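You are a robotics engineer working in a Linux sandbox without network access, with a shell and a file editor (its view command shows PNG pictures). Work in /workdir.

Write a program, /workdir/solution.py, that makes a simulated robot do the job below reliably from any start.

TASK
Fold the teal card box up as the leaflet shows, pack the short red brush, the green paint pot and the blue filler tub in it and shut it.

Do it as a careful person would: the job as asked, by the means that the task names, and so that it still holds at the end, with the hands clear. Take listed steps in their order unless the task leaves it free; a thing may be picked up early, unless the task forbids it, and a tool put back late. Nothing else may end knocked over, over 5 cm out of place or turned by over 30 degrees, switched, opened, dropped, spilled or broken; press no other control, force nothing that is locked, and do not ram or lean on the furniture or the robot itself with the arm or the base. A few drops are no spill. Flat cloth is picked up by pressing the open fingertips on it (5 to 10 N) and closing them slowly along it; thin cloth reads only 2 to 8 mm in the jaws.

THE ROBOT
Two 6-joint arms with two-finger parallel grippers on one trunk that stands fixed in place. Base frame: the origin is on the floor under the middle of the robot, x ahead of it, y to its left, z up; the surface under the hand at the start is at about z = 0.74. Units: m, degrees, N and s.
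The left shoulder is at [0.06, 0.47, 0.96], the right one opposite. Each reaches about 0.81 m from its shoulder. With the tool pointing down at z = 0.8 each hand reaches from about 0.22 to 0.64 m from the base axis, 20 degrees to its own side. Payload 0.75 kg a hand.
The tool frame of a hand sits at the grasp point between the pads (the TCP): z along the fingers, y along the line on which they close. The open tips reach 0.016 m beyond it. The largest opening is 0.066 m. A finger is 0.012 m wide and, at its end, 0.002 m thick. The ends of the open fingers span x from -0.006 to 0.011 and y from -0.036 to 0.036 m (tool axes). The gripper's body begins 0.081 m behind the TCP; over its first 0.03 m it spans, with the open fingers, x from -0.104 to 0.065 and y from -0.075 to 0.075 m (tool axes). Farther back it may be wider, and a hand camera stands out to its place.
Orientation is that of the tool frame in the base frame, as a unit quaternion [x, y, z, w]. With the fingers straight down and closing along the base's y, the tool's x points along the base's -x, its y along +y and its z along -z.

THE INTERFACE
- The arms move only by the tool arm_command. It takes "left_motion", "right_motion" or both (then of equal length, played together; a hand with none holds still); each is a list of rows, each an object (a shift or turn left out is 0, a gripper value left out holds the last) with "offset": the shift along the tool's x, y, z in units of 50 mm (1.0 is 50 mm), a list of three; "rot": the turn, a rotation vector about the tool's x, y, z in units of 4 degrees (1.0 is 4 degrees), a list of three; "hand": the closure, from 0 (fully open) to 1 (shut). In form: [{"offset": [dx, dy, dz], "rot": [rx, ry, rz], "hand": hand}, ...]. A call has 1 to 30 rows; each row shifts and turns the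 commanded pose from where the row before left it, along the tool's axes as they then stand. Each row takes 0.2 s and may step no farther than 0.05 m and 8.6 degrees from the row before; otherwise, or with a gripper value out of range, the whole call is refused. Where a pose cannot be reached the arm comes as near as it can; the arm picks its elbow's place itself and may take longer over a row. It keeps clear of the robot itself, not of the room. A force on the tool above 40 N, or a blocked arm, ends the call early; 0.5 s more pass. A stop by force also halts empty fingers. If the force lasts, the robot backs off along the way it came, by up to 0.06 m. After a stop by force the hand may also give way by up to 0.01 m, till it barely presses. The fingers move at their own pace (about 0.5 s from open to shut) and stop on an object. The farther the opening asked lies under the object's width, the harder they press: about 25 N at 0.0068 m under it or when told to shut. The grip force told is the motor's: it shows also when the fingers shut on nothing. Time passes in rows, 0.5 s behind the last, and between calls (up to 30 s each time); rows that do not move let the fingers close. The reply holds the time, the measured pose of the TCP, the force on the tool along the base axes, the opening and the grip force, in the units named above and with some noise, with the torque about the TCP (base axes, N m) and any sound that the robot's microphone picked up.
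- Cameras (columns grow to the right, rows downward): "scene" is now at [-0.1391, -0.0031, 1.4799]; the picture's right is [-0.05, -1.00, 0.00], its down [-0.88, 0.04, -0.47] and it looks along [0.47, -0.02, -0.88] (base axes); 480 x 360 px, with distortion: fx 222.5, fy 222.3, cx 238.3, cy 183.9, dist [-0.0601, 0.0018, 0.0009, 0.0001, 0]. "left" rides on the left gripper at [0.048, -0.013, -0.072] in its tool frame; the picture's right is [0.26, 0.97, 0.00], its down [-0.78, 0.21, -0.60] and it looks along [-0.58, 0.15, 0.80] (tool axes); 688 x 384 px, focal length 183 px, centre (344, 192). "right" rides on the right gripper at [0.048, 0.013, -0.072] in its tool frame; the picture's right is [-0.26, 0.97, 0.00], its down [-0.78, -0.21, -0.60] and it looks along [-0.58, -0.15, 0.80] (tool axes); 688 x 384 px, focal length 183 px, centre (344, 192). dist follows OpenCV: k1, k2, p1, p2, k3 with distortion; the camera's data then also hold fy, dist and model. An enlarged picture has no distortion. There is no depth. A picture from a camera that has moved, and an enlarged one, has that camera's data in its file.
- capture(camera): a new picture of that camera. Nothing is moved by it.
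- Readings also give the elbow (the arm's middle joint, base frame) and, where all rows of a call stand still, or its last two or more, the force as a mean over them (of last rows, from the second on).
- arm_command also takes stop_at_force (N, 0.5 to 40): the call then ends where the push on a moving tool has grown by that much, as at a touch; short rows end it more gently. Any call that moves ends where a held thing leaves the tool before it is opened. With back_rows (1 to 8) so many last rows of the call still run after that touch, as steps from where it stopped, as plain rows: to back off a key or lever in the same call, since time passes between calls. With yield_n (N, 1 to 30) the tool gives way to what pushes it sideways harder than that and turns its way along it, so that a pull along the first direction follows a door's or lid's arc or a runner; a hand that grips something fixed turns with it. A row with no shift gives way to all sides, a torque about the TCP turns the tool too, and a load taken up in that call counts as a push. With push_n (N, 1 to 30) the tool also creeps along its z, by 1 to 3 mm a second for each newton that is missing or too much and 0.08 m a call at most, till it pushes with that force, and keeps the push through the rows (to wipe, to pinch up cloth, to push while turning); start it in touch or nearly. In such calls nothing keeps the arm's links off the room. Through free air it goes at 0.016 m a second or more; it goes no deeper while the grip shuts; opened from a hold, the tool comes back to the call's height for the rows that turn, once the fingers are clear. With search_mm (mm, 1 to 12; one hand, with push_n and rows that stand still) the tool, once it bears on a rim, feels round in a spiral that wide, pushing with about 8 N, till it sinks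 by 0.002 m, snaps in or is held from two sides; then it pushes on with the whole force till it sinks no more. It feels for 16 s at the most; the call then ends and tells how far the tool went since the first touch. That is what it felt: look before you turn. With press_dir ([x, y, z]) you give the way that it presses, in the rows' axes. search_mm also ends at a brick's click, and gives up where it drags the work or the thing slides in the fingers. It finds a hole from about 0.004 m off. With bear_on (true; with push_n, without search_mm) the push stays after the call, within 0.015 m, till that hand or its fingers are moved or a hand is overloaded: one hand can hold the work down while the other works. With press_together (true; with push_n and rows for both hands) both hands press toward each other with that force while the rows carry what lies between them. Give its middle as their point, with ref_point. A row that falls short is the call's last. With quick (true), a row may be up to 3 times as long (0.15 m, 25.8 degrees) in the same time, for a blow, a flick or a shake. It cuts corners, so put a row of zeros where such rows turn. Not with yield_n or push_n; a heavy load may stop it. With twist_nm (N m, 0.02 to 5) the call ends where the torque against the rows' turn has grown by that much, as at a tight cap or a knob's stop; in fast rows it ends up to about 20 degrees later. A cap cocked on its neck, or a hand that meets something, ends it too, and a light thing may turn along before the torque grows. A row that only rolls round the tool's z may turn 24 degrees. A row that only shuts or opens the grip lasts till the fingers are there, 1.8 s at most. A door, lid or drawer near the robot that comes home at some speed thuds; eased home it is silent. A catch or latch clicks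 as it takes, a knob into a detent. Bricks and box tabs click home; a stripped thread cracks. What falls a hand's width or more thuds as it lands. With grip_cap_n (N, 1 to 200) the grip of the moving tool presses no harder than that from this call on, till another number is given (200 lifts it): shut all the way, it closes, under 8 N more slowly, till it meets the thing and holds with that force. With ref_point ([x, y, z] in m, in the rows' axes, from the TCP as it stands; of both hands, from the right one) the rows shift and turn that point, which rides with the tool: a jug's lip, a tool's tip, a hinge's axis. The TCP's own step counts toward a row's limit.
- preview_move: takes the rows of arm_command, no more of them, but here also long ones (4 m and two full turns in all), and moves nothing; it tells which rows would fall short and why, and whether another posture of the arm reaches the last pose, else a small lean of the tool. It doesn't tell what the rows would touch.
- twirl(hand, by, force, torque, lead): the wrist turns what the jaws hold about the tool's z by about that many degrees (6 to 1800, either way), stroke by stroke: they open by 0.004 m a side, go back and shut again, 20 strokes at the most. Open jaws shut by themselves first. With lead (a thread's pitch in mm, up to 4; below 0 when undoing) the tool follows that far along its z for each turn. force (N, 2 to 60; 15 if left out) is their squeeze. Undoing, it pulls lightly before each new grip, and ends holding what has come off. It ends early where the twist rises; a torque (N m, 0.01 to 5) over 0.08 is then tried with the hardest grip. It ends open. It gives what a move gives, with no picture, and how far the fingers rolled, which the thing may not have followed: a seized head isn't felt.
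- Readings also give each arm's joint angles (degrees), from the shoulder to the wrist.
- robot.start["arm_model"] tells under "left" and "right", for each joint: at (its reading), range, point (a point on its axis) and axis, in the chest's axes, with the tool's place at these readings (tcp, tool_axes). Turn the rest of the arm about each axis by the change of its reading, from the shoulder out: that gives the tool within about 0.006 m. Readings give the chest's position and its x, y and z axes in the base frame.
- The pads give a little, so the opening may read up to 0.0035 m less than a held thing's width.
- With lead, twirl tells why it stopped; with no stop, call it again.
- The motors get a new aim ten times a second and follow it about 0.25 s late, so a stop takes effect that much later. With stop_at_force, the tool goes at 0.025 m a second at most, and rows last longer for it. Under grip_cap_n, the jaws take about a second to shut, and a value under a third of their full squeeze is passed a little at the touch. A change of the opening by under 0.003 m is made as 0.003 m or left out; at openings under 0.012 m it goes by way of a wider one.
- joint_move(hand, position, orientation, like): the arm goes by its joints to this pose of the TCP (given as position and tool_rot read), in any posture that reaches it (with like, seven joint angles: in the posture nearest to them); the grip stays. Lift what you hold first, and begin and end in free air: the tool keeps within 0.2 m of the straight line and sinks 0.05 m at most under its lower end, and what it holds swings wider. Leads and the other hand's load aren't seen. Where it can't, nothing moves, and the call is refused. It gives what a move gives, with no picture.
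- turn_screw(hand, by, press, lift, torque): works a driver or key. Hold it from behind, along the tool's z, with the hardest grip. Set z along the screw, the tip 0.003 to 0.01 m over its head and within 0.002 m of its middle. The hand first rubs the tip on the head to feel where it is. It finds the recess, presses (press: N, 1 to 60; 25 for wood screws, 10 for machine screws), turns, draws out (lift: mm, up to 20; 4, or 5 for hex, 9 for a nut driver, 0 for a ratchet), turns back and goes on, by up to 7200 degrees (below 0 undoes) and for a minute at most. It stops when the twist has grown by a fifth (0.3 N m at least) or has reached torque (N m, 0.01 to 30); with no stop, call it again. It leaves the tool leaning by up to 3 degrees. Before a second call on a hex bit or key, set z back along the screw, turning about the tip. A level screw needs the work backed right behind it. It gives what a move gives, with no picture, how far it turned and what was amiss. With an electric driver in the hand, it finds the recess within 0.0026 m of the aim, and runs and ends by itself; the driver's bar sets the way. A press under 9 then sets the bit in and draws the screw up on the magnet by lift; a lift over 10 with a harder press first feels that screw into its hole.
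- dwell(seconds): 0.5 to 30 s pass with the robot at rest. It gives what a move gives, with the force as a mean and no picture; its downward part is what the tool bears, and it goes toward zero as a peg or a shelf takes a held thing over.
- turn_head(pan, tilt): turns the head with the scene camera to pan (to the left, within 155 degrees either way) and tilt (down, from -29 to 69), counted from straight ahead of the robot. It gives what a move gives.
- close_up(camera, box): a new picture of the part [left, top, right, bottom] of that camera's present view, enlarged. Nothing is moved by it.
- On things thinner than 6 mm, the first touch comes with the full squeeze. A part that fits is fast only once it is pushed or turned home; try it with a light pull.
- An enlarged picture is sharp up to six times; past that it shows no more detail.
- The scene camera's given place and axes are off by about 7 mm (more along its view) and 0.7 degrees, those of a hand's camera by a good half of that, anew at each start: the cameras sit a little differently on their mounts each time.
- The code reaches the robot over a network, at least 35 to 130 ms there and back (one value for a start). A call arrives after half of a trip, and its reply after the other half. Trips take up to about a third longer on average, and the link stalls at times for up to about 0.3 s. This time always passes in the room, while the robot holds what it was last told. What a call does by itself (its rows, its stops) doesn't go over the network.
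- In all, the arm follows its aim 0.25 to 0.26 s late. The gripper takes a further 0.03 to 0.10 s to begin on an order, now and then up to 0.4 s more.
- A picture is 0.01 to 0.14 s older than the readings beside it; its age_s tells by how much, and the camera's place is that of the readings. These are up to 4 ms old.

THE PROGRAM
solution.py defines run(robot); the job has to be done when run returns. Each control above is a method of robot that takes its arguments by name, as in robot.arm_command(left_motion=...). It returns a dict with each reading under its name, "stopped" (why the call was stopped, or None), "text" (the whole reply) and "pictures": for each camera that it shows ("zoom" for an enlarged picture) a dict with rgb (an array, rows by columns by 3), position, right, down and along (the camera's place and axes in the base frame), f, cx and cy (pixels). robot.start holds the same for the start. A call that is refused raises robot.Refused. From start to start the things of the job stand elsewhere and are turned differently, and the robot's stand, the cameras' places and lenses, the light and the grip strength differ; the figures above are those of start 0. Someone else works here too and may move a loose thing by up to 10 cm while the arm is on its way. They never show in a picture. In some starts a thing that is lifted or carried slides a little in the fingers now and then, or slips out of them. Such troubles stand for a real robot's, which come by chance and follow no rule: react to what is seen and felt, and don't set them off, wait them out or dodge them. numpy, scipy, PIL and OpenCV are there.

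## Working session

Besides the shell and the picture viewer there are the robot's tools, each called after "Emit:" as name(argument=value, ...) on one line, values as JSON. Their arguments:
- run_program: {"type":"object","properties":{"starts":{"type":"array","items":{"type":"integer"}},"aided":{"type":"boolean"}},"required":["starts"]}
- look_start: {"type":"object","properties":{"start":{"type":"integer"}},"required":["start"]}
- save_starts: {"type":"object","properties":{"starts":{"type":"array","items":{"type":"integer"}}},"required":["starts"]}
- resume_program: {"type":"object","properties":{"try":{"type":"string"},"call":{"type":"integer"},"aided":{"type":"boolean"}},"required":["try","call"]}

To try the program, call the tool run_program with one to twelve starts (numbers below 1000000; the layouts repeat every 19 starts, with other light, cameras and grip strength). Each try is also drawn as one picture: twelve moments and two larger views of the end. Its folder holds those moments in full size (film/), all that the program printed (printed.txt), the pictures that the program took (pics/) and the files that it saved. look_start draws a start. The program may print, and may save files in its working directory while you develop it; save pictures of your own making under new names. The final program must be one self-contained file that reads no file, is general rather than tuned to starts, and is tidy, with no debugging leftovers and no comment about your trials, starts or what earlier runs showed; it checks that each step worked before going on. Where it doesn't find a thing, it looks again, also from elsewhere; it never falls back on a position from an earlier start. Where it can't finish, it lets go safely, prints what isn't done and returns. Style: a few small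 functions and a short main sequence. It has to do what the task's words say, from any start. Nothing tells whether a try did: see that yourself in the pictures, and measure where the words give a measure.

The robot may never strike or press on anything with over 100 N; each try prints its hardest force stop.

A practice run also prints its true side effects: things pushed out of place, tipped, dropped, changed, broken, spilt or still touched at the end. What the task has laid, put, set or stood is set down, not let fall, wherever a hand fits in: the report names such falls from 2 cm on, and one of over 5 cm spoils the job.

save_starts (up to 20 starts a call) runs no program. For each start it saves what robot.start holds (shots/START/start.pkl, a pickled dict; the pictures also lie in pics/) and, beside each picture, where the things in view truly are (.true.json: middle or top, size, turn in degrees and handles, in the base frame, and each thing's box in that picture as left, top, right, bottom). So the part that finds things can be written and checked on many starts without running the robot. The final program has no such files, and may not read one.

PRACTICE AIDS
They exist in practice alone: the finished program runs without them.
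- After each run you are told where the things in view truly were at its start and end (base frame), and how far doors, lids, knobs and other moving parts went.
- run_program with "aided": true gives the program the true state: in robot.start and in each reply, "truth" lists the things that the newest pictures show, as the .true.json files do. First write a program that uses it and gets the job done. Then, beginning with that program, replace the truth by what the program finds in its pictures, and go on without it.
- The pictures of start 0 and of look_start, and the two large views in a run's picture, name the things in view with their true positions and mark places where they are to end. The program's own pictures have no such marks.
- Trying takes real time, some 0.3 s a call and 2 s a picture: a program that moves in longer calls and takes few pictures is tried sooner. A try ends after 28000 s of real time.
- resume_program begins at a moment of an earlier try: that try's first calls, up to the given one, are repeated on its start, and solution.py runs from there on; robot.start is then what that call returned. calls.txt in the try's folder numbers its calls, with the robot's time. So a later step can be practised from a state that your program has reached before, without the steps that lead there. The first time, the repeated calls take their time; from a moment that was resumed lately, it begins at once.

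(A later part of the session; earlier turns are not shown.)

Emit:
run_program(starts=[200,206,207,157,150,212,213,214,215,216,217,218], aided=true)

```text
start 200: the program ran to its end; ended at 1010 s after 509 calls; force stops 0; side effects: none; picture: runs/071_start200/film.png
truly, at the start (base frame, m): teal card box middle [0.355, -0.221, 0.741], turned -177.0 degrees; short red brush middle [0.45, 0.161, 0.748], turned 87.0 degrees; teal card box inside top [0.355, -0.222, 0.743], turned -177.0 degrees; green paint pot middle [0.294, 0.062, 0.757], turned 168.0 degrees; blue filler tub middle [0.485, 0.038, 0.754], turned -136.0 degrees; teal card box inner wall middle [0.346, -0.06, 0.741], turned to 0.0 degrees (shut 90.0, open 0.0); teal card box wall top middle [0.347, -0.086, 0.741], turned to -0.0 degrees (shut 90.0, open 0.0); teal card box front wall middle [0.349, -0.111, 0.741], turned to -0.0 degrees (shut 90.0, open 0.0); teal card box right side middle [0.246, -0.226, 0.741], turned to 0.0 degrees (shut 90.0, open 0.0); teal card box right front ear middle [0.24, -0.115, 0.741], turned to -0.0 degrees (shut 90.0, open 0.0); teal card box left front ear middle [0.457, -0.103, 0.741], turned to -0.0 degrees (shut 90.0, open 0.0); teal card box left side middle [0.464, -0.215, 0.741], turned to 0.0 degrees (shut 90.0, open 0.0); teal card box back wall middle [0.36, -0.33, 0.741], turned to -0.0 degrees (shut 90.0, open 0.0); teal card box right back ear middle [0.252, -0.335, 0.741], turned to 0.0 degrees (shut 90.0, open 0.0); teal card box left back ear middle [0.469, -0.323, 0.741], turned to 0.0 degrees (shut 90.0, open 0.0); teal card box lid middle [0.366, -0.433, 0.741], turned to 0.0 degrees (shut 90.0, open 0.0)
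truly, at the end (base frame, m): teal card box middle [0.342, -0.013, 0.741], turned 171.0 degrees; teal card box inside top [0.342, -0.015, 0.743], turned 171.0 degrees; green paint pot middle [0.304, 0.006, 0.76], turned 159.0 degrees; blue filler tub middle [0.375, -0.005, 0.757], turned -145.0 degrees; teal card box back wall middle [0.33, -0.099, 0.764], turned to 90.5 degrees (shut 90.0, open 0.0); teal card box right back ear middle [0.269, -0.086, 0.764], turned to 90.0 degrees (shut 90.0, open 0.0); teal card box wall top middle [0.355, 0.069, 0.787], turned to 83.8 degrees (shut 90.0, open 0.0); teal card box front wall middle [0.355, 0.073, 0.764], turned to 89.4 degrees (shut 90.0, open 0.0); teal card box inner wall middle [0.354, 0.066, 0.765], turned to 95.2 degrees (shut 90.0, open 0.0); leaflet middle [0.676, -0.48, 0.873], turned 90.0 degrees; teal card box lid flap middle [0.354, 0.062, 0.762], turned to 88.6 degrees (shut 90.0, open 0.0); teal card box lid middle [0.342, -0.018, 0.783], turned to 91.8 degrees (shut 90.0, open 0.0); teal card box left lid wing middle [0.424, -0.028, 0.766], turned to 87.6 degrees (shut 90.0, open 0.0); teal card box left side middle [0.428, -0.026, 0.764], turned to 89.4 degrees (shut 90.0, open 0.0)
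truly, parts that move: teal card box inner wall turns from 90 (shut) to 0 (open) degrees: 0 at the start, 0 to 107 on the way, 95.2 at the end; teal card box wall top turns from 90 (shut) to 0 (open) degrees: -0 at the start, -0 to 98.2 on the way, 83.8 at the end; teal card box front wall turns from 90 (shut) to 0 (open) degrees: -0 at the start, -0.1 to 90.5 on the way, 89.4 at the end; teal card box right side turns from 90 (shut) to 0 (open) degrees: 0 at the start, 0 to 149.8 on the way, 89.1 at the end; teal card box right front ear turns from 90 (shut) to 0 (open) degrees: -0 at the start, -41.5 to 151.8 on the way, 89.6 at the end; teal card box left front ear turns from 90 (shut) to 0 (open) degrees: -0 at the start, -41.3 to 146.3 on the way, 89.6 at the end; teal card box left side turns from 90 (shut) to 0 (open) degrees: 0 at the start, 0 to 149.8 on the way, 89.4 at the end; teal card box back wall turns from 90 (shut) to 0 (open) degrees: -0 at the start, -0.4 to 90.6 on the way, 90.5 at the end

start 206: the program ran to its end; ended at 1056 s after 526 calls; force stops 0; side effects: none; picture: runs/071_start206/film.png
truly, at the start (base frame, m): teal card box middle [0.342, -0.238, 0.741], turned 147.0 degrees; short red brush middle [0.292, 0.065, 0.748], turned 132.0 degrees; teal card box inside top [0.341, -0.239, 0.743], turned 147.0 degrees; green paint pot middle [0.444, 0.054, 0.757], turned 99.0 degrees; blue filler tub middle [0.436, 0.201, 0.754], turned -65.0 degrees; teal card box front wall middle [0.401, -0.146, 0.741], turned to -0.0 degrees (shut 90.0, open 0.0); teal card box wall top middle [0.415, -0.125, 0.741], turned to -0.0 degrees (shut 90.0, open 0.0); teal card box inner wall middle [0.429, -0.103, 0.741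], turned to 0.0 degrees (shut 90.0, open 0.0); teal card box right front ear middle [0.311, -0.085, 0.741], turned to -0.0 degrees (shut 90.0, open 0.0); teal card box left front ear middle [0.494, -0.204, 0.741], turned to -0.0 degrees (shut 90.0, open 0.0); teal card box right side middle [0.25, -0.179, 0.741], turned to 0.0 degrees (shut 90.0, open 0.0); teal card box left side middle [0.433, -0.297, 0.741], turned to 0.0 degrees (shut 90.0, open 0.0); teal card box back wall middle [0.282, -0.33, 0.741], turned to -0.0 degrees (shut 90.0, open 0.0); teal card box left back ear middle [0.374, -0.388, 0.741], turned to 0.0 degrees (shut 90.0, open 0.0); leaflet middle [0.644, 0.006, 0.873], turned -85.0 degrees; teal card box lid middle [0.225, -0.417, 0.741], turned to -0.0 degrees (shut 90.0, open 0.0)
truly, at the end (base frame, m): teal card box middle [0.321, -0.006, 0.741], turned -180.0 degrees; green paint pot middle [0.289, 0.004, 0.76], turned 98.0 degrees; teal card box back wall middle [0.321, -0.093, 0.764], turned to 90.5 degrees (shut 90.0, open 0.0); leaflet middle [0.626, -0.53, 0.873], turned 90.0 degrees; teal card box right back ear middle [0.26, -0.089, 0.764], turned to 90.0 degrees (shut 90.0, open 0.0); teal card box wall top middle [0.321, 0.077, 0.787], turned to 82.6 degrees (shut 90.0, open 0.0); teal card box front wall middle [0.321, 0.081, 0.764], turned to 89.4 degrees (shut 90.0, open 0.0); teal card box inner wall middle [0.321, 0.074, 0.765], turned to 96.4 degrees (shut 90.0, open 0.0); teal card box lid flap middle [0.321, 0.07, 0.765], turned to 89.6 degrees (shut 90.0, open 0.0); teal card box lid middle [0.321, -0.011, 0.785], turned to 90.8 degrees (shut 90.0, open 0.0)
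truly, parts that move: teal card box front wall turns from 90 (shut) to 0 (open) degrees: -0 at the start, -0.1 to 90.6 on the way, 89.4 at the end; teal card box wall top turns from 90 (shut) to 0 (open) degrees: -0 at the start, -0 to 98.6 on the way, 82.6 at the end; teal card box inner wall turns from 90 (shut) to 0 (open) degrees: 0 at the start, 0 to 107.7 on the way, 96.4 at the end; teal card box right front ear turns from 90 (shut) to 0 (open) degrees: -0 at the start, -32 to 150.5 on the way, 89.6 at the end; teal card box left front ear turns from 90 (shut) to 0 (open) degrees: -0 at the start, -27.9 to 145.5 on the way, 89.6 at the end; teal card box right side turns from 90 (shut) to 0 (open) degrees: 0 at the start, 0 to 147.5 on the way, 88.9 at the end; teal card box left side turns from 90 (shut) to 0 (open) degrees: 0 at the start, 0 to 146.6 on the way, 89.2 at the end; teal card box back wall turns from 90 (shut) to 0 (open) degrees: -0 at the start, -0.2 to 90.6 on the way, 90.5 at the end

start 207: the program ran to its end; ended at 972 s after 480 calls; force stops 0; side effects: none; picture: runs/071_start207/film.png
truly, at the start (base frame, m): teal card box middle [0.345, -0.006, 0.741], turned 164.0 degrees; short red brush middle [0.398, 0.197, 0.749], turned -150.0 degrees; teal card box inside top [0.345, -0.008, 0.743], turned 164.0 degrees; green paint pot middle [0.378, 0.315, 0.757], turned 104.0 degrees; blue filler tub middle [0.299, 0.372, 0.754], turned -104.0 degrees; teal card box right side middle [0.24, 0.023, 0.741], turned to 0.0 degrees (shut 90.0, open 0.0); teal card box right back ear middle [0.211, -0.081, 0.741], turned to 0.0 degrees (shut 90.0, open 0.0); teal card box back wall middle [0.316, -0.111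, 0.741], turned to -0.0 degrees (shut 90.0, open 0.0); teal card box front wall middle [0.375, 0.099, 0.741], turned to -0.0 degrees (shut 90.0, open 0.0); teal card box right front ear middle [0.27, 0.131, 0.741], turned to 0.0 degrees (shut 90.0, open 0.0); teal card box left side middle [0.451, -0.036, 0.741], turned to 0.0 degrees (shut 90.0, open 0.0); teal card box wall top middle [0.382, 0.124, 0.741], turned to -0.0 degrees (shut 90.0, open 0.0); teal card box left back ear middle [0.421, -0.14, 0.741], turned to 0.0 degrees (shut 90.0, open 0.0); teal card box right lid wing middle [0.192, -0.188, 0.741], turned to 0.0 degrees (shut 90.0, open 0.0); teal card box lid middle [0.288, -0.212, 0.741], turned to -0.0 degrees (shut 90.0, open 0.0); teal card box inner wall middle [0.389, 0.149, 0.741], turned to -0.0 degrees (shut 90.0, open 0.0)
truly, at the end (base frame, m): teal card box middle [0.352, -0.001, 0.741], turned 168.0 degrees; green paint pot middle [0.315, 0.02, 0.76], turned 92.0 degrees; leaflet middle [0.581, -0.331, 0.873], turned 89.0 degrees; leaflet middle [0.592, 0.241, 0.873], turned -86.0 degrees; teal card box wall top middle [0.369, 0.08, 0.787], turned to 82.7 degrees (shut 90.0, open 0.0); teal card box back wall middle [0.335, -0.086, 0.764], turned to 90.5 degrees (shut 90.0, open 0.0); teal card box front wall middle [0.369, 0.084, 0.764], turned to 89.4 degrees (shut 90.0, open 0.0); teal card box inner wall middle [0.368, 0.077, 0.765], turned to 96.3 degrees (shut 90.0, open 0.0); teal card box lid flap middle [0.367, 0.074, 0.764], turned to 89.5 degrees (shut 90.0, open 0.0); teal card box right back ear middle [0.275, -0.071, 0.764], turned to 90.0 degrees (shut 90.0, open 0.0); teal card box right side middle [0.267, 0.016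, 0.764], turned to 89.2 degrees (shut 90.0, open 0.0); teal card box right lid wing middle [0.271, 0.013, 0.767], turned to 87.5 degrees (shut 90.0, open 0.0); teal card box lid middle [0.351, -0.006, 0.785], turned to 90.8 degrees (shut 90.0, open 0.0)
truly, parts that move: teal card box right side turns from 90 (shut) to 0 (open) degrees: 0 at the start, 0 to 146.9 on the way, 89.2 at the end; teal card box right back ear turns from 90 (shut) to 0 (open) degrees: 0 at the start, -28.8 to 149.9 on the way, 90 at the end; teal card box back wall turns from 90 (shut) to 0 (open) degrees: -0 at the start, -0.7 to 90.6 on the way, 90.5 at the end; teal card box front wall turns from 90 (shut) to 0 (open) degrees: -0 at the start, -0 to 90.6 on the way, 89.4 at the end; teal card box right front ear turns from 90 (shut) to 0 (open) degrees: 0 at the start, -28.9 to 150.3 on the way, 89.6 at the end; teal card box left side turns from 90 (shut) to 0 (open) degrees: 0 at the start, 0 to 148.6 on the way, 89.2 at the end; teal card box wall top turns from 90 (shut) to 0 (open) degrees: -0 at the start, -0 to 98.5 on the way, 82.7 at the end; teal card box left back ear turns from 90 (shut) to 0 (open) degrees: 0 at the start, -36.3 to 148.8 on the way, 90 at the end

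start 157: the program ran to its end; ended at 1036 s after 515 calls; force stops 0; side effects: none; picture: runs/071_start157/film.png
truly, at the start (base frame, m): teal card box middle [0.285, -0.249, 0.741], turned 161.0 degrees; short red brush middle [0.331, 0.039, 0.748], turned 95.0 degrees; teal card box inside top [0.285, -0.25, 0.743], turned 161.0 degrees; green paint pot middle [0.342, 0.218, 0.757], turned 57.0 degrees; blue filler tub middle [0.415, 0.049, 0.754], turned 125.0 degrees; teal card box left front ear middle [0.425, -0.179, 0.741], turned to -0.0 degrees (shut 90.0, open 0.0); teal card box front wall middle [0.321, -0.145, 0.741], turned to -0.0 degrees (shut 90.0, open 0.0); teal card box wall top middle [0.329, -0.121, 0.741], turned to -0.0 degrees (shut 90.0, open 0.0); teal card box inner wall middle [0.338, -0.097, 0.741], turned to 0.0 degrees (shut 90.0, open 0.0); teal card box left side middle [0.388, -0.284, 0.741], turned to 0.0 degrees (shut 90.0, open 0.0); teal card box right front ear middle [0.219, -0.107, 0.741], turned to -0.0 degrees (shut 90.0, open 0.0); leaflet middle [0.606, -0.036, 0.873], turned -91.0 degrees; teal card box left back ear middle [0.353, -0.387, 0.741], turned to 0.0 degrees (shut 90.0, open 0.0); teal card box back wall middle [0.25, -0.352, 0.741], turned to -0.0 degrees (shut 90.0, open 0.0); teal card box left lid wing middle [0.308, -0.485, 0.741], turned to 0.0 degrees (shut 90.0, open 0.0); teal card box lid middle [0.216, -0.45, 0.741], turned to 0.0 degrees (shut 90.0, open 0.0)
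truly, at the end (base frame, m): teal card box middle [0.342, -0.009, 0.741], turned 173.0 degrees; teal card box inside top [0.341, -0.011, 0.743], turned 173.0 degrees; green paint pot middle [0.307, 0.01, 0.76], turned 48.0 degrees; leaflet middle [0.578, -0.53, 0.873], turned 90.0 degrees; teal card box back wall middle [0.331, -0.095, 0.764], turned to 90.5 degrees (shut 90.0, open 0.0); teal card box right back ear middle [0.27, -0.084, 0.764], turned to 90.0 degrees (shut 90.0, open 0.0); teal card box wall top middle [0.352, 0.074, 0.787], turned to 82.4 degrees (shut 90.0, open 0.0); teal card box front wall middle [0.353, 0.077, 0.764], turned to 89.4 degrees (shut 90.0, open 0.0); teal card box inner wall middle [0.352, 0.07, 0.765], turned to 96.6 degrees (shut 90.0, open 0.0); teal card box lid flap middle [0.351, 0.067, 0.762], turned to 88.6 degrees (shut 90.0, open 0.0); teal card box lid middle [0.341, -0.013, 0.783], turned to 91.8 degrees (shut 90.0, open 0.0)
truly, parts that move: teal card box left front ear turns from 90 (shut) to 0 (open) degrees: -0 at the start, -68.7 to 149.5 on the way, 89.6 at the end; teal card box front wall turns from 90 (shut) to 0 (open) degrees: -0 at the start, -0.1 to 90.3 on the way, 89.4 at the end; teal card box wall top turns from 90 (shut) to 0 (open) degrees: -0 at the start, -0 to 97.9 on the way, 82.4 at the end; teal card box inner wall turns from 90 (shut) to 0 (open) degrees: 0 at the start, 0 to 108.3 on the way, 96.6 at the end; teal card box left side turns from 90 (shut) to 0 (open) degrees: 0 at the start, 0 to 157.8 on the way, 90.1 at the end; teal card box right front ear turns from 90 (shut) to 0 (open) degrees: -0 at the start, -27.9 to 148.6 on the way, 89.6 at the end; teal card box left back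 ear turns from 90 (shut) to 0 (open) degrees: 0 at the start, -68.6 to 152 on the way, 90.1 at the end; teal card box back wall turns from 90 (shut) to 0 (open) degrees: -0 at the start, -0.5 to 90.6 on the way, 90.5 at the end

start 150: the program ran to its end; ended at 982 s after 483 calls; force stops 0; side effects: none; picture: runs/071_start150/film.png
truly, at the start (base frame, m): teal card box middle [0.345, -0.006, 0.741], turned 164.0 degrees; short red brush middle [0.398, 0.197, 0.749], turned -150.0 degrees; teal card box inside top [0.345, -0.008, 0.743], turned 164.0 degrees; green paint pot middle [0.378, 0.315, 0.757], turned 104.0 degrees; blue filler tub middle [0.299, 0.372, 0.754], turned -104.0 degrees; teal card box right side middle [0.24, 0.023, 0.741], turned to 0.0 degrees (shut 90.0, open 0.0); teal card box right back ear middle [0.211, -0.081, 0.741], turned to 0.0 degrees (shut 90.0, open 0.0); teal card box back wall middle [0.316, -0.111, 0.741], turned to -0.0 degrees (shut 90.0, open 0.0); teal card box right front ear middle [0.27, 0.131, 0.741], turned to 0.0 degrees (shut 90.0, open 0.0); teal card box front wall middle [0.375, 0.099, 0.741], turned to -0.0 degrees (shut 90.0, open 0.0); teal card box wall top middle [0.382, 0.124, 0.741], turned to -0.0 degrees (shut 90.0, open 0.0); teal card box left side middle [0.451, -0.036, 0.741], turned to 0.0 degrees (shut 90.0, open 0.0); teal card box inner wall middle [0.389, 0.149, 0.741], turned to -0.0 degrees (shut 90.0, open 0.0); teal card box left back ear middle [0.421, -0.14, 0.741], turned to 0.0 degrees (shut 90.0, open 0.0); teal card box left front ear middle [0.48, 0.072, 0.741], turned to 0.0 degrees (shut 90.0, open 0.0); teal card box right lid wing middle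 [0.192, -0.188, 0.741], turned to 0.0 degrees (shut 90.0, open 0.0)
truly, at the end (base frame, m): teal card box middle [0.346, -0.005, 0.741], turned 171.0 degrees; green paint pot middle [0.311, 0.017, 0.76], turned 93.0 degrees; leaflet middle [0.584, -0.332, 0.873], turned 89.0 degrees; leaflet middle [0.592, 0.241, 0.873], turned -86.0 degrees; teal card box back wall middle [0.332, -0.09, 0.764], turned to 90.0 degrees (shut 90.0, open 0.0); teal card box right back ear middle [0.272, -0.078, 0.764], turned to 89.6 degrees (shut 90.0, open 0.0); teal card box wall top middle [0.358, 0.078, 0.787], turned to 83.1 degrees (shut 90.0, open 0.0); teal card box front wall middle [0.359, 0.081, 0.764], turned to 89.4 degrees (shut 90.0, open 0.0); teal card box inner wall middle [0.358, 0.074, 0.765], turned to 96.0 degrees (shut 90.0, open 0.0); teal card box lid flap middle [0.357, 0.071, 0.763], turned to 88.5 degrees (shut 90.0, open 0.0); teal card box lid middle [0.345, -0.01, 0.784], turned to 91.7 degrees (shut 90.0, open 0.0); teal card box left lid wing middle [0.427, -0.02, 0.767], turned to 87.5 degrees (shut 90.0, open 0.0)
truly, parts that move: teal card box right side turns from 90 (shut) to 0 (open) degrees: 0 at the start, 0 to 149.6 on the way, 89.4 at the end; teal card box right back ear turns from 90 (shut) to 0 (open) degrees: 0 at the start, -40.9 to 148.8 on the way, 89.6 at the end; teal card box back wall turns from 90 (shut) to 0 (open) degrees: -0 at the start, -0.7 to 90.6 on the way, 90 at the end; teal card box right front ear turns from 90 (shut) to 0 (open) degrees: 0 at the start, -40.9 to 149.8 on the way, 89.6 at the end; teal card box front wall turns from 90 (shut) to 0 (open) degrees: -0 at the start, -0 to 90.2 on the way, 89.4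 at the end; teal card box wall top turns from 90 (shut) to 0 (open) degrees: -0 at the start, -0 to 97.9 on the way, 83.1 at the end; teal card box left side turns from 90 (shut) to 0 (open) degrees: 0 at the start, 0 to 148.6 on the way, 89.3 at the end; teal card box inner wall turns from 90 (shut) to 0 (open) degrees: -0 at the start, -0 to 104.5 on the way, 96 at the end

start 212: the program ran to its end; ended at 1018 s after 498 calls; force stops 0; side effects: none; picture: runs/071_start212/film.png
truly, at the start (base frame, m): teal card box middle [0.482, -0.206, 0.741], turned 152.0 degrees; short red brush middle [0.455, 0.165, 0.748], turned 23.0 degrees; teal card box inside top [0.481, -0.207, 0.743], turned 152.0 degrees; green paint pot middle [0.558, 0.084, 0.757], turned 127.0 degrees; blue filler tub middle [0.55, 0.297, 0.754], turned -21.0 degrees; teal card box right side middle [0.385, -0.155, 0.741], turned to 0.0 degrees (shut 90.0, open 0.0); teal card box right front ear middle [0.437, -0.056, 0.741], turned to -0.0 degrees (shut 90.0, open 0.0); teal card box right back ear middle [0.335, -0.252, 0.741], turned to 0.0 degrees (shut 90.0, open 0.0); teal card box right lid wing middle [0.293, -0.351, 0.741], turned to 0.0 degrees (shut 90.0, open 0.0); teal card box front wall middle [0.533, -0.109, 0.741], turned to -0.0 degrees (shut 90.0, open 0.0); teal card box back wall middle [0.431, -0.303, 0.741], turned to -0.0 degrees (shut 90.0, open 0.0); teal card box wall top middle [0.545, -0.086, 0.741], turned to -0.0 degrees (shut 90.0, open 0.0); teal card box inner wall middle [0.556, -0.064, 0.741], turned to 0.0 degrees (shut 90.0, open 0.0)
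truly, at the end (base frame, m): teal card box middle [0.376, -0.023, 0.741], turned 169.0 degrees; teal card box inside top [0.376, -0.024, 0.743], turned 169.0 degrees; green paint pot middle [0.345, -0.003, 0.76], turned 112.0 degrees; teal card box back wall middle [0.359, -0.107, 0.764], turned to 90.6 degrees (shut 90.0, open 0.0); teal card box right back ear middle [0.3, -0.092, 0.764], turned to 90.0 degrees (shut 90.0, open 0.0); teal card box wall top middle [0.392, 0.059, 0.787], turned to 82.3 degrees (shut 90.0, open 0.0); teal card box front wall middle [0.393, 0.062, 0.764], turned to 89.4 degrees (shut 90.0, open 0.0); teal card box inner wall middle [0.392, 0.055, 0.765], turned to 96.7 degrees (shut 90.0, open 0.0); teal card box lid flap middle [0.391, 0.052, 0.762], turned to 88.6 degrees (shut 90.0, open 0.0); teal card box lid middle [0.375, -0.027, 0.783], turned to 91.8 degrees (shut 90.0, open 0.0); teal card box left lid wing middle [0.457, -0.041, 0.766], turned to 87.6 degrees (shut 90.0, open 0.0); teal card box right lid wing middle [0.294, -0.009, 0.766], turned to 87.6 degrees (shut 90.0, open 0.0)
truly, parts that move: teal card box right side turns from 90 (shut) to 0 (open) degrees: 0 at the start, 0 to 144.6 on the way, 88.8 at the end; teal card box right front ear turns from 90 (shut) to 0 (open) degrees: -0 at the start, -23.8 to 146.6 on the way, 89.6 at the end; teal card box right back ear turns from 90 (shut) to 0 (open) degrees: 0 at the start, -23.7 to 146.4 on the way, 90 at the end; teal card box right lid wing turns from 90 (shut) to 0 (open) degrees: 0 at the start, 0 to 117.2 on the way, 87.6 at the end; teal card box front wall turns from 90 (shut) to 0 (open) degrees: -0 at the start, -0 to 90.5 on the way, 89.4 at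 the end; teal card box back wall turns from 90 (shut) to 0 (open) degrees: -0 at the start, -0.3 to 90.6 on the way, 90.6 at the end; teal card box wall top turns from 90 (shut) to 0 (open) degrees: -0 at the start, -0 to 97.7 on the way, 82.3 at the end; teal card box inner wall turns from 90 (shut) to 0 (open) degrees: 0 at the start, 0 to 108.3 on the way, 96.7 at the end

start 213: the program ran to its end; ended at 996 s after 506 calls; force stops 0; side effects: none; picture: runs/071_start213/film.png
truly, at the start (base frame, m): teal card box middle [0.339, -0.049, 0.741], turned 148.0 degrees; short red brush middle [0.298, 0.301, 0.748], turned -28.0 degrees; teal card box inside top [0.338, -0.05, 0.743], turned 148.0 degrees; green paint pot middle [0.284, 0.169, 0.757], turned 60.0 degrees; blue filler tub middle [0.436, 0.267, 0.754], turned -103.0 degrees; teal card box right side middle [0.247, 0.01, 0.741], turned to 0.0 degrees (shut 90.0, open 0.0); teal card box right front ear middle [0.307, 0.104, 0.741], turned to -0.0 degrees (shut 90.0, open 0.0); teal card box front wall middle [0.397, 0.044, 0.741], turned to -0.0 degrees (shut 90.0, open 0.0); teal card box right back ear middle [0.189, -0.082, 0.741], turned to 0.0 degrees (shut 90.0, open 0.0); teal card box back wall middle [0.281, -0.141, 0.741], turned to -0.0 degrees (shut 90.0, open 0.0); teal card box wall top middle [0.411, 0.066, 0.741], turned to -0.0 degrees (shut 90.0, open 0.0); teal card box inner wall middle [0.425, 0.087, 0.741], turned to 0.0 degrees (shut 90.0, open 0.0); teal card box left side middle [0.431, -0.107, 0.741], turned to 0.0 degrees (shut 90.0, open 0.0); teal card box left front ear middle [0.491, -0.013, 0.741], turned to -0.0 degrees (shut 90.0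, open 0.0); teal card box left back ear middle [0.373, -0.199, 0.741], turned to 0.0 degrees (shut 90.0, open 0.0); teal card box right lid wing middle [0.139, -0.178, 0.741], turned to 0.0 degrees (shut 90.0, open 0.0)
truly, at the end (base frame, m): teal card box middle [0.352, -0.023, 0.741], turned 170.0 degrees; teal card box inside top [0.352, -0.025, 0.743], turned 170.0 degrees; green paint pot middle [0.317, -0.001, 0.76], turned 51.0 degrees; blue filler tub middle [0.387, -0.011, 0.757], turned -111.0 degrees; teal card box back wall middle [0.337, -0.108, 0.764], turned to 90.6 degrees (shut 90.0, open 0.0); leaflet middle [0.626, -0.33, 0.873], turned 90.0 degrees; teal card box wall top middle [0.367, 0.059, 0.787], turned to 82.6 degrees (shut 90.0, open 0.0); teal card box front wall middle [0.367, 0.063, 0.764], turned to 89.4 degrees (shut 90.0, open 0.0); teal card box inner wall middle [0.366, 0.056, 0.765], turned to 96.4 degrees (shut 90.0, open 0.0); teal card box lid flap middle [0.365, 0.052, 0.762], turned to 88.6 degrees (shut 90.0, open 0.0); teal card box lid middle [0.351, -0.027, 0.783], turned to 91.8 degrees (shut 90.0, open 0.0); teal card box left lid wing middle [0.433, -0.039, 0.766], turned to 87.6 degrees (shut 90.0, open 0.0); teal card box left side middle [0.438, -0.038, 0.764], turned to 89.5 degrees (shut 90.0, open 0.0); teal card box right lid wing middle [0.27, -0.011, 0.766], turned to 87.6 degrees (shut 90.0, open 0.0); teal card box right side middle [0.267, -0.008, 0.764], turned to 89.6 degrees (shut 90.0, open 0.0)
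truly, parts that move: teal card box right side turns from 90 (shut) to 0 (open) degrees: 0 at the start, 0 to 152.2 on the way, 89.6 at the end; teal card box right front ear turns from 90 (shut) to 0 (open) degrees: -0 at the start, -50.3 to 150.9 on the way, 89.6 at the end; teal card box front wall turns from 90 (shut) to 0 (open) degrees: -0 at the start, -0 to 90.2 on the way, 89.4 at the end; teal card box right back ear turns from 90 (shut) to 0 (open) degrees: 0 at the start, -50.3 to 151.1 on the way, 90.1 at the end; teal card box back wall turns from 90 (shut) to 0 (open) degrees: -0 at the start, -0.5 to 90.6 on the way, 90.6 at the end; teal card box wall top turns from 90 (shut) to 0 (open) degrees: -0 at the start, -0 to 97.8 on the way, 82.6 at the end; teal card box inner wall turns from 90 (shut) to 0 (open) degrees: 0 at the start, 0 to 109.5 on the way, 96.4 at the end; teal card box left side turns from 90 (shut) to 0 (open) degrees: 0 at the start, 0 to 151.5 on the way, 89.5 at the end

start 214: the program ran to its end; ended at 1043 s after 521 calls; force stops 1, the hardest at 40 N; side effects: none; picture: runs/071_start214/film.png
truly, at the start (base frame, m): teal card box middle [0.285, -0.249, 0.741], turned 161.0 degrees; short red brush middle [0.331, 0.039, 0.748], turned 95.0 degrees; teal card box inside top [0.285, -0.25, 0.743], turned 161.0 degrees; green paint pot middle [0.342, 0.218, 0.757], turned 57.0 degrees; blue filler tub middle [0.415, 0.049, 0.754], turned 125.0 degrees; teal card box left side middle [0.388, -0.284, 0.741], turned to 0.0 degrees (shut 90.0, open 0.0); teal card box left front ear middle [0.425, -0.179, 0.741], turned to -0.0 degrees (shut 90.0, open 0.0); teal card box front wall middle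 [0.321, -0.145, 0.741], turned to -0.0 degrees (shut 90.0, open 0.0); teal card box inner wall middle [0.338, -0.097, 0.741], turned to 0.0 degrees (shut 90.0, open 0.0); teal card box wall top middle [0.329, -0.121, 0.741], turned to -0.0 degrees (shut 90.0, open 0.0); teal card box left back ear middle [0.353, -0.387, 0.741], turned to 0.0 degrees (shut 90.0, open 0.0); teal card box back wall middle [0.25, -0.352, 0.741], turned to -0.0 degrees (shut 90.0, open 0.0); leaflet middle [0.606, -0.036, 0.873], turned -91.0 degrees; teal card box right front ear middle [0.219, -0.107, 0.741], turned to -0.0 degrees (shut 90.0, open 0.0); teal card box left lid wing middle [0.308, -0.485, 0.741], turned to 0.0 degrees (shut 90.0, open 0.0); teal card box lid middle [0.216, -0.45, 0.741], turned to 0.0 degrees (shut 90.0, open 0.0)
truly, at the end (base frame, m): teal card box middle [0.365, -0.009, 0.741], turned 168.0 degrees; green paint pot middle [0.333, 0.012, 0.76], turned 45.0 degrees; leaflet middle [0.579, -0.531, 0.873], turned 89.0 degrees; teal card box back wall middle [0.347, -0.093, 0.764], turned to 90.5 degrees (shut 90.0, open 0.0); teal card box wall top middle [0.382, 0.073, 0.787], turned to 82.2 degrees (shut 90.0, open 0.0); teal card box right back ear middle [0.288, -0.078, 0.764], turned to 90.0 degrees (shut 90.0, open 0.0); teal card box front wall middle [0.383, 0.076, 0.764], turned to 89.4 degrees (shut 90.0, open 0.0); teal card box inner wall middle [0.381, 0.069, 0.765], turned to 96.8 degrees (shut 90.0, open 0.0); teal card box lid flap middle [0.38, 0.066, 0.762], turned to 89.2 degrees (shut 90.0, open 0.0); teal card box lid middle [0.364, -0.013, 0.783], turned to 91.8 degrees (shut 90.0, open 0.0); teal card box right side middle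 [0.28, 0.009, 0.764], turned to 89.4 degrees (shut 90.0, open 0.0)
truly, parts that move: teal card box left side turns from 90 (shut) to 0 (open) degrees: 0 at the start, 0 to 153.7 on the way, 89.4 at the end; teal card box left front ear turns from 90 (shut) to 0 (open) degrees: -0 at the start, -55.1 to 149.1 on the way, 89.6 at the end; teal card box front wall turns from 90 (shut) to 0 (open) degrees: -0 at the start, -0.1 to 90.4 on the way, 89.4 at the end; teal card box inner wall turns from 90 (shut) to 0 (open) degrees: 0 at the start, 0 to 109.6 on the way, 96.8 at the end; teal card box wall top turns from 90 (shut) to 0 (open) degrees: -0 at the start, -0 to 97.3 on the way, 82.2 at the end; teal card box left back ear turns from 90 (shut) to 0 (open) degrees: 0 at the start, -55.1 to 148.2 on the way, 90 at the end; teal card box back wall turns from 90 (shut) to 0 (open) degrees: -0 at the start, -0.5 to 90.6 on the way, 90.5 at the end; teal card box right front ear turns from 90 (shut) to 0 (open) degrees: -0 at the start, -27.9 to 148.1 on the way, 89.6 at the end

start 215: the program ran to its end; ended at 1020 s after 495 calls; force stops 0; side effects: none; picture: runs/071_start215/film.png
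truly, at the start (base frame, m): teal card box middle [0.381, -0.209, 0.741], turned -172.0 degrees; short red brush middle [0.418, 0.025, 0.748], turned -34.0 degrees; teal card box inside top [0.382, -0.21, 0.743], turned -172.0 degrees; green paint pot middle [0.315, 0.193, 0.757], turned 33.0 degrees; blue filler tub middle [0.469, 0.218, 0.754], turned -37.0 degrees; teal card box front wall middle [0.366, -0.1, 0.741], turned to -0.0 degrees (shut 90.0, open 0.0); teal card box right side middle [0.273, -0.224, 0.741], turned to 0.0 degrees (shut 90.0, open 0.0); teal card box wall top middle [0.363, -0.075, 0.741], turned to -0.0 degrees (shut 90.0, open 0.0); teal card box left side middle [0.489, -0.194, 0.741], turned to 0.0 degrees (shut 90.0, open 0.0); teal card box back wall middle [0.396, -0.317, 0.741], turned to -0.0 degrees (shut 90.0, open 0.0); teal card box inner wall middle [0.359, -0.05, 0.741], turned to 0.0 degrees (shut 90.0, open 0.0); teal card box right front ear middle [0.258, -0.113, 0.741], turned to -0.0 degrees (shut 90.0, open 0.0); teal card box left front ear middle [0.474, -0.083, 0.741], turned to -0.0 degrees (shut 90.0, open 0.0); teal card box right back ear middle [0.288, -0.331, 0.741], turned to 0.0 degrees (shut 90.0, open 0.0); teal card box left back ear middle [0.504, -0.301, 0.741], turned to 0.0 degrees (shut 90.0, open 0.0); teal card box lid middle [0.411, -0.42, 0.741], turned to 0.0 degrees (shut 90.0, open 0.0)
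truly, at the end (base frame, m): teal card box middle [0.338, -0.008, 0.741], turned 171.0 degrees; green paint pot middle [0.304, 0.011, 0.76], turned 24.0 degrees; blue filler tub middle [0.372, -0.003, 0.757], turned -47.0 degrees; teal card box back wall middle [0.325, -0.093, 0.764], turned to 90.5 degrees (shut 90.0, open 0.0); teal card box wall top middle [0.35, 0.075, 0.787], turned to 82.8 degrees (shut 90.0, open 0.0); teal card box right back ear middle [0.265, -0.081, 0.764], turned to 90.0 degrees (shut 90.0, open 0.0); teal card box front wall middle [0.351, 0.078, 0.764], turned to 89.4 degrees (shut 90.0, open 0.0); teal card box inner wall middle [0.35, 0.071, 0.765], turned to 96.2 degrees (shut 90.0, open 0.0); teal card box lid flap middle [0.349, 0.068, 0.764], turned to 89.4 degrees (shut 90.0, open 0.0); leaflet middle [0.676, -0.48, 0.873], turned 90.0 degrees; teal card box lid middle [0.337, -0.012, 0.784], turned to 91.0 degrees (shut 90.0, open 0.0)
truly, parts that move: teal card box front wall turns from 90 (shut) to 0 (open) degrees: -0 at the start, -0.1 to 90.5 on the way, 89.4 at the end; teal card box right side turns from 90 (shut) to 0 (open) degrees: 0 at the start, 0 to 148.4 on the way, 88.8 at the end; teal card box wall top turns from 90 (shut) to 0 (open) degrees: -0 at the start, -0 to 98.5 on the way, 82.8 at the end; teal card box left side turns from 90 (shut) to 0 (open) degrees: 0 at the start, 0 to 151.5 on the way, 89.7 at the end; teal card box back wall turns from 90 (shut) to 0 (open) degrees: -0 at the start, -0.5 to 90.6 on the way, 90.5 at the end; teal card box inner wall turns from 90 (shut) to 0 (open) degrees: 0 at the start, 0 to 108.4 on the way, 96.2 at the end; teal card box right front ear turns from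 90 (shut) to 0 (open) degrees: -0 at the start, -35.7 to 149.8 on the way, 89.6 at the end; teal card box left front ear turns from 90 (shut) to 0 (open) degrees: -0 at the start, -47 to 146 on the way, 89.6 at the end

start 216: the program ran to its end; ended at 1038 s after 506 calls; force stops 0; side effects: none; picture: runs/071_start216/film.png
truly, at the start (base frame, m): teal card box middle [0.323, -0.21, 0.741], turned -164.0 degrees; short red brush middle [0.359, 0.228, 0.748], turned 42.0 degrees; teal card box inside top [0.324, -0.211, 0.743], turned -164.0 degrees; green paint pot middle [0.399, 0.072, 0.757], turned 161.0 degrees; blue filler tub middle [0.319, 0.057, 0.754], turned -85.0 degrees; teal card box inner wall middle [0.28, -0.055, 0.741], turned to 0.0 degrees (shut 90.0, open 0.0); teal card box front wall middle [0.294, -0.104, 0.741], turned to -0.0 degrees (shut 90.0, open 0.0); teal card box wall top middle [0.287, -0.079, 0.741], turned to -0.0 degrees (shut 90.0, open 0.0); teal card box left front ear middle [0.398, -0.073, 0.741], turned to -0.0 degrees (shut 90.0, open 0.0); teal card box right front ear middle [0.188, -0.131, 0.741], turned to -0.0 degrees (shut 90.0, open 0.0); leaflet middle [0.619, 0.025, 0.873], turned -87.0 degrees; teal card box right side middle [0.218, -0.239, 0.741], turned to 0.0 degrees (shut 90.0, open 0.0); teal card box left side middle [0.428, -0.18, 0.741], turned to 0.0 degrees (shut 90.0, open 0.0); teal card box back wall middle [0.353, -0.315, 0.741], turned to -0.0 degrees (shut 90.0, open 0.0); teal card box right back ear middle [0.247, -0.343, 0.741], turned to 0.0 degrees (shut 90.0, open 0.0); teal card box left back ear middle [0.457, -0.285, 0.741], turned to 0.0 degrees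 (shut 90.0, open 0.0)
truly, at the end (base frame, m): teal card box middle [0.342, 0.003, 0.741], turned 170.0 degrees; short red brush middle [0.335, -0.04, 0.751], turned -10.0 degrees; teal card box inside top [0.342, 0.001, 0.743], turned 170.0 degrees; green paint pot middle [0.311, 0.024, 0.76], turned 149.0 degrees; leaflet middle [0.626, -0.48, 0.873], turned 90.0 degrees; teal card box wall top middle [0.356, 0.085, 0.787], turned to 83.6 degrees (shut 90.0, open 0.0); teal card box back wall middle [0.327, -0.082, 0.764], turned to 90.5 degrees (shut 90.0, open 0.0); teal card box front wall middle [0.357, 0.088, 0.764], turned to 89.4 degrees (shut 90.0, open 0.0); teal card box inner wall middle [0.356, 0.081, 0.765], turned to 95.4 degrees (shut 90.0, open 0.0); teal card box right back ear middle [0.268, -0.069, 0.764], turned to 90.0 degrees (shut 90.0, open 0.0); teal card box lid flap middle [0.355, 0.078, 0.762], turned to 88.6 degrees (shut 90.0, open 0.0); teal card box right side middle [0.257, 0.018, 0.764], turned to 90.0 degrees (shut 90.0, open 0.0); teal card box right lid wing middle [0.26, 0.015, 0.766], turned to 87.6 degrees (shut 90.0, open 0.0); teal card box lid middle [0.341, -0.002, 0.783], turned to 91.8 degrees (shut 90.0, open 0.0)
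truly, parts that move: teal card box inner wall turns from 90 (shut) to 0 (open) degrees: 0 at the start, 0 to 103.4 on the way, 95.4 at the end; teal card box front wall turns from 90 (shut) to 0 (open) degrees: -0 at the start, -0.1 to 90.5 on the way, 89.4 at the end; teal card box wall top turns from 90 (shut) to 0 (open) degrees: -0 at the start, -0 to 98.4 on the way, 83.6 at the end; teal card box left front ear turns from 90 (shut) to 0 (open) degrees: -0 at the start, -57.8 to 149.9 on the way, 89.6 at the end; teal card box right front ear turns from 90 (shut) to 0 (open) degrees: -0 at the start, -62.1 to 150.6 on the way, 89.6 at the end; teal card box right side turns from 90 (shut) to 0 (open) degrees: 0 at the start, 0 to 155.6 on the way, 90 at the end; teal card box left side turns from 90 (shut) to 0 (open) degrees: 0 at the start, 0 to 154.6 on the way, 89.9 at the end; teal card box back wall turns from 90 (shut) to 0 (open) degrees: -0 at the start, -0.2 to 90.6 on the way, 90.5 at the end

start 217: the program ran to its end; ended at 1029 s after 519 calls; force stops 1, the hardest at 40 N; side effects: none; picture: runs/071_start217/film.png
truly, at the start (base frame, m): teal card box middle [0.401, -0.11, 0.741], turned 158.0 degrees; short red brush middle [0.446, 0.276, 0.748], turned 110.0 degrees; teal card box inside top [0.401, -0.112, 0.743], turned 158.0 degrees; green paint pot middle [0.55, 0.143, 0.757], turned -6.0 degrees; blue filler tub middle [0.322, 0.141, 0.754], turned 46.0 degrees; teal card box right side middle [0.3, -0.07, 0.741], turned to 0.0 degrees (shut 90.0, open 0.0); teal card box right back ear middle [0.26, -0.171, 0.741], turned to 0.0 degrees (shut 90.0, open 0.0); teal card box back wall middle [0.361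, -0.212, 0.741], turned to -0.0 degrees (shut 90.0, open 0.0); teal card box front wall middle [0.442, -0.009, 0.741], turned to -0.0 degrees (shut 90.0, open 0.0); teal card box right front ear middle [0.342, 0.034, 0.741], turned to -0.0 degrees (shut 90.0, open 0.0); teal card box left side middle [0.503, -0.151, 0.741], turned to 0.0 degrees (shut 90.0, open 0.0); teal card box wall top middle [0.452, 0.015, 0.741], turned to -0.0 degrees (shut 90.0, open 0.0); teal card box left back ear middle [0.462, -0.252, 0.741], turned to 0.0 degrees (shut 90.0, open 0.0); teal card box right lid wing middle [0.229, -0.274, 0.741], turned to 0.0 degrees (shut 90.0, open 0.0); teal card box lid middle [0.322, -0.308, 0.741], turned to 0.0 degrees (shut 90.0, open 0.0); teal card box inner wall middle [0.461, 0.039, 0.741], turned to 0.0 degrees (shut 90.0, open 0.0)
truly, at the end (base frame, m): teal card box middle [0.329, -0.006, 0.741], turned 173.0 degrees; teal card box inside top [0.329, -0.008, 0.743], turned 173.0 degrees; green paint pot middle [0.293, 0.015, 0.76], turned -15.0 degrees; blue filler tub middle [0.365, 0.006, 0.757], turned 35.0 degrees; teal card box back wall middle [0.318, -0.092, 0.764], turned to 90.5 degrees (shut 90.0, open 0.0); teal card box right back ear middle [0.258, -0.081, 0.764], turned to 90.0 degrees (shut 90.0, open 0.0); teal card box wall top middle [0.34, 0.077, 0.787], turned to 83.1 degrees (shut 90.0, open 0.0); teal card box front wall middle [0.34, 0.08, 0.764], turned to 89.4 degrees (shut 90.0, open 0.0); leaflet middle [0.676, -0.38, 0.873], turned 90.0 degrees; teal card box inner wall middle [0.339, 0.073, 0.765], turned to 95.9 degrees (shut 90.0, open 0.0); teal card box lid flap middle [0.339, 0.069, 0.763], turned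 to 88.9 degrees (shut 90.0, open 0.0); teal card box lid middle [0.329, -0.011, 0.784], turned to 91.5 degrees (shut 90.0, open 0.0); teal card box left lid wing middle [0.411, -0.019, 0.766], turned to 87.6 degrees (shut 90.0, open 0.0); teal card box left side middle [0.415, -0.017, 0.764], turned to 90.0 degrees (shut 90.0, open 0.0)
truly, parts that move: teal card box right side turns from 90 (shut) to 0 (open) degrees: 0 at the start, 0 to 148.8 on the way, 88.9 at the end; teal card box right back ear turns from 90 (shut) to 0 (open) degrees: 0 at the start, -37.6 to 150.4 on the way, 90 at the end; teal card box back wall turns from 90 (shut) to 0 (open) degrees: -0 at the start, -0.9 to 90.6 on the way, 90.5 at the end; teal card box front wall turns from 90 (shut) to 0 (open) degrees: -0 at the start, -0 to 90.5 on the way, 89.4 at the end; teal card box right front ear turns from 90 (shut) to 0 (open) degrees: -0 at the start, -37.6 to 150.5 on the way, 89.6 at the end; teal card box left side turns from 90 (shut) to 0 (open) degrees: 0 at the start, 0 to 157.6 on the way, 90 at the end; teal card box wall top turns from 90 (shut) to 0 (open) degrees: -0 at the start, -0 to 98.4 on the way, 83.1 at the end; teal card box left back ear turns from 90 (shut) to 0 (open) degrees: 0 at the start, -67.9 to 151.5 on the way, 90 at the end

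start 218: the program ran to its end; ended at 1011 s after 516 calls; force stops 0; side effects: none; picture: runs/071_start218/film.png
truly, at the start (base frame, m): teal card box middle [0.323, -0.25, 0.741], turned 159.0 degrees; short red brush middle [0.339, 0.183, 0.748], turned -23.0 degrees; teal card box inside top [0.323, -0.251, 0.743], turned 159.0 degrees; green paint pot middle [0.348, 0.07, 0.757], turned -71.0 degrees; blue filler tub middle [0.343, -0.007, 0.754], turned -70.0 degrees; teal card box left side middle [0.425, -0.289, 0.741], turned to 0.0 degrees (shut 90.0, open 0.0); teal card box left back ear middle [0.386, -0.39, 0.741], turned to 0.0 degrees (shut 90.0, open 0.0); leaflet middle [0.576, -0.53, 0.873], turned 90.0 degrees; teal card box left front ear middle [0.465, -0.184, 0.741], turned to -0.0 degrees (shut 90.0, open 0.0); teal card box back wall middle [0.284, -0.352, 0.741], turned to -0.0 degrees (shut 90.0, open 0.0); teal card box left lid wing middle [0.339, -0.487, 0.741], turned to 0.0 degrees (shut 90.0, open 0.0); teal card box front wall middle [0.362, -0.147, 0.741], turned to -0.0 degrees (shut 90.0, open 0.0); leaflet middle [0.592, -0.037, 0.873], turned -91.0 degrees; teal card box lid middle [0.247, -0.449, 0.741], turned to 0.0 degrees (shut 90.0, open 0.0); teal card box wall top middle [0.372, -0.123, 0.741], turned to -0.0 degrees (shut 90.0, open 0.0); teal card box inner wall middle [0.381, -0.1, 0.741], turned to 0.0 degrees (shut 90.0, open 0.0)
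truly, at the end (base frame, m): teal card box middle [0.342, -0.014, 0.741], turned 169.0 degrees; teal card box inside top [0.342, -0.016, 0.743], turned 169.0 degrees; green paint pot middle [0.307, 0.008, 0.76], turned -107.0 degrees; leaflet middle [0.579, -0.53, 0.873], turned 89.0 degrees; teal card box back wall middle [0.326, -0.099, 0.764], turned to 90.5 degrees (shut 90.0, open 0.0); teal card box right back ear middle [0.266, -0.085, 0.764], turned to 90.1 degrees (shut 90.0, open 0.0); teal card box wall top middle [0.357, 0.068, 0.787], turned to 82.4 degrees (shut 90.0, open 0.0); teal card box front wall middle [0.358, 0.071, 0.764], turned to 89.4 degrees (shut 90.0, open 0.0); teal card box inner wall middle [0.357, 0.064, 0.765], turned to 96.6 degrees (shut 90.0, open 0.0); teal card box lid flap middle [0.356, 0.061, 0.762], turned to 88.6 degrees (shut 90.0, open 0.0); teal card box lid middle [0.341, -0.019, 0.783], turned to 91.7 degrees (shut 90.0, open 0.0); teal card box left lid wing middle [0.423, -0.032, 0.766], turned to 87.6 degrees (shut 90.0, open 0.0); teal card box left side middle [0.427, -0.03, 0.764], turned to 89.3 degrees (shut 90.0, open 0.0)
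truly, parts that move: teal card box left side turns from 90 (shut) to 0 (open) degrees: 0 at the start, 0 to 147.5 on the way, 89.3 at the end; teal card box left back ear turns from 90 (shut) to 0 (open) degrees: 0 at the start, -31.8 to 150.8 on the way, 90 at the end; teal card box left front ear turns from 90 (shut) to 0 (open) degrees: -0 at the start, -31.8 to 146.5 on the way, 89.6 at the end; teal card box back wall turns from 90 (shut) to 0 (open) degrees: -0 at the start, -0.2 to 90.6 on the way, 90.5 at the end; teal card box left lid wing turns from 90 (shut) to 0 (open) degrees: 0 at the start, 0 to 115.4 on the way, 87.6 at the end; teal card box front wall turns from 90 (shut) to 0 (open) degrees: -0 at the start, -0.1 to 90.5 on the way, 89.4 at the end; teal card box lid turns from 90 (shut) to 0 (open) degrees: 0 at the start, -0.6 to 91.7 on the way, 91.7 at the end; teal card box wall top turns from 90 (shut) to 0 (open) degrees: -0 at the start, -0 to 98.3 on the way, 82.4 at the end
```

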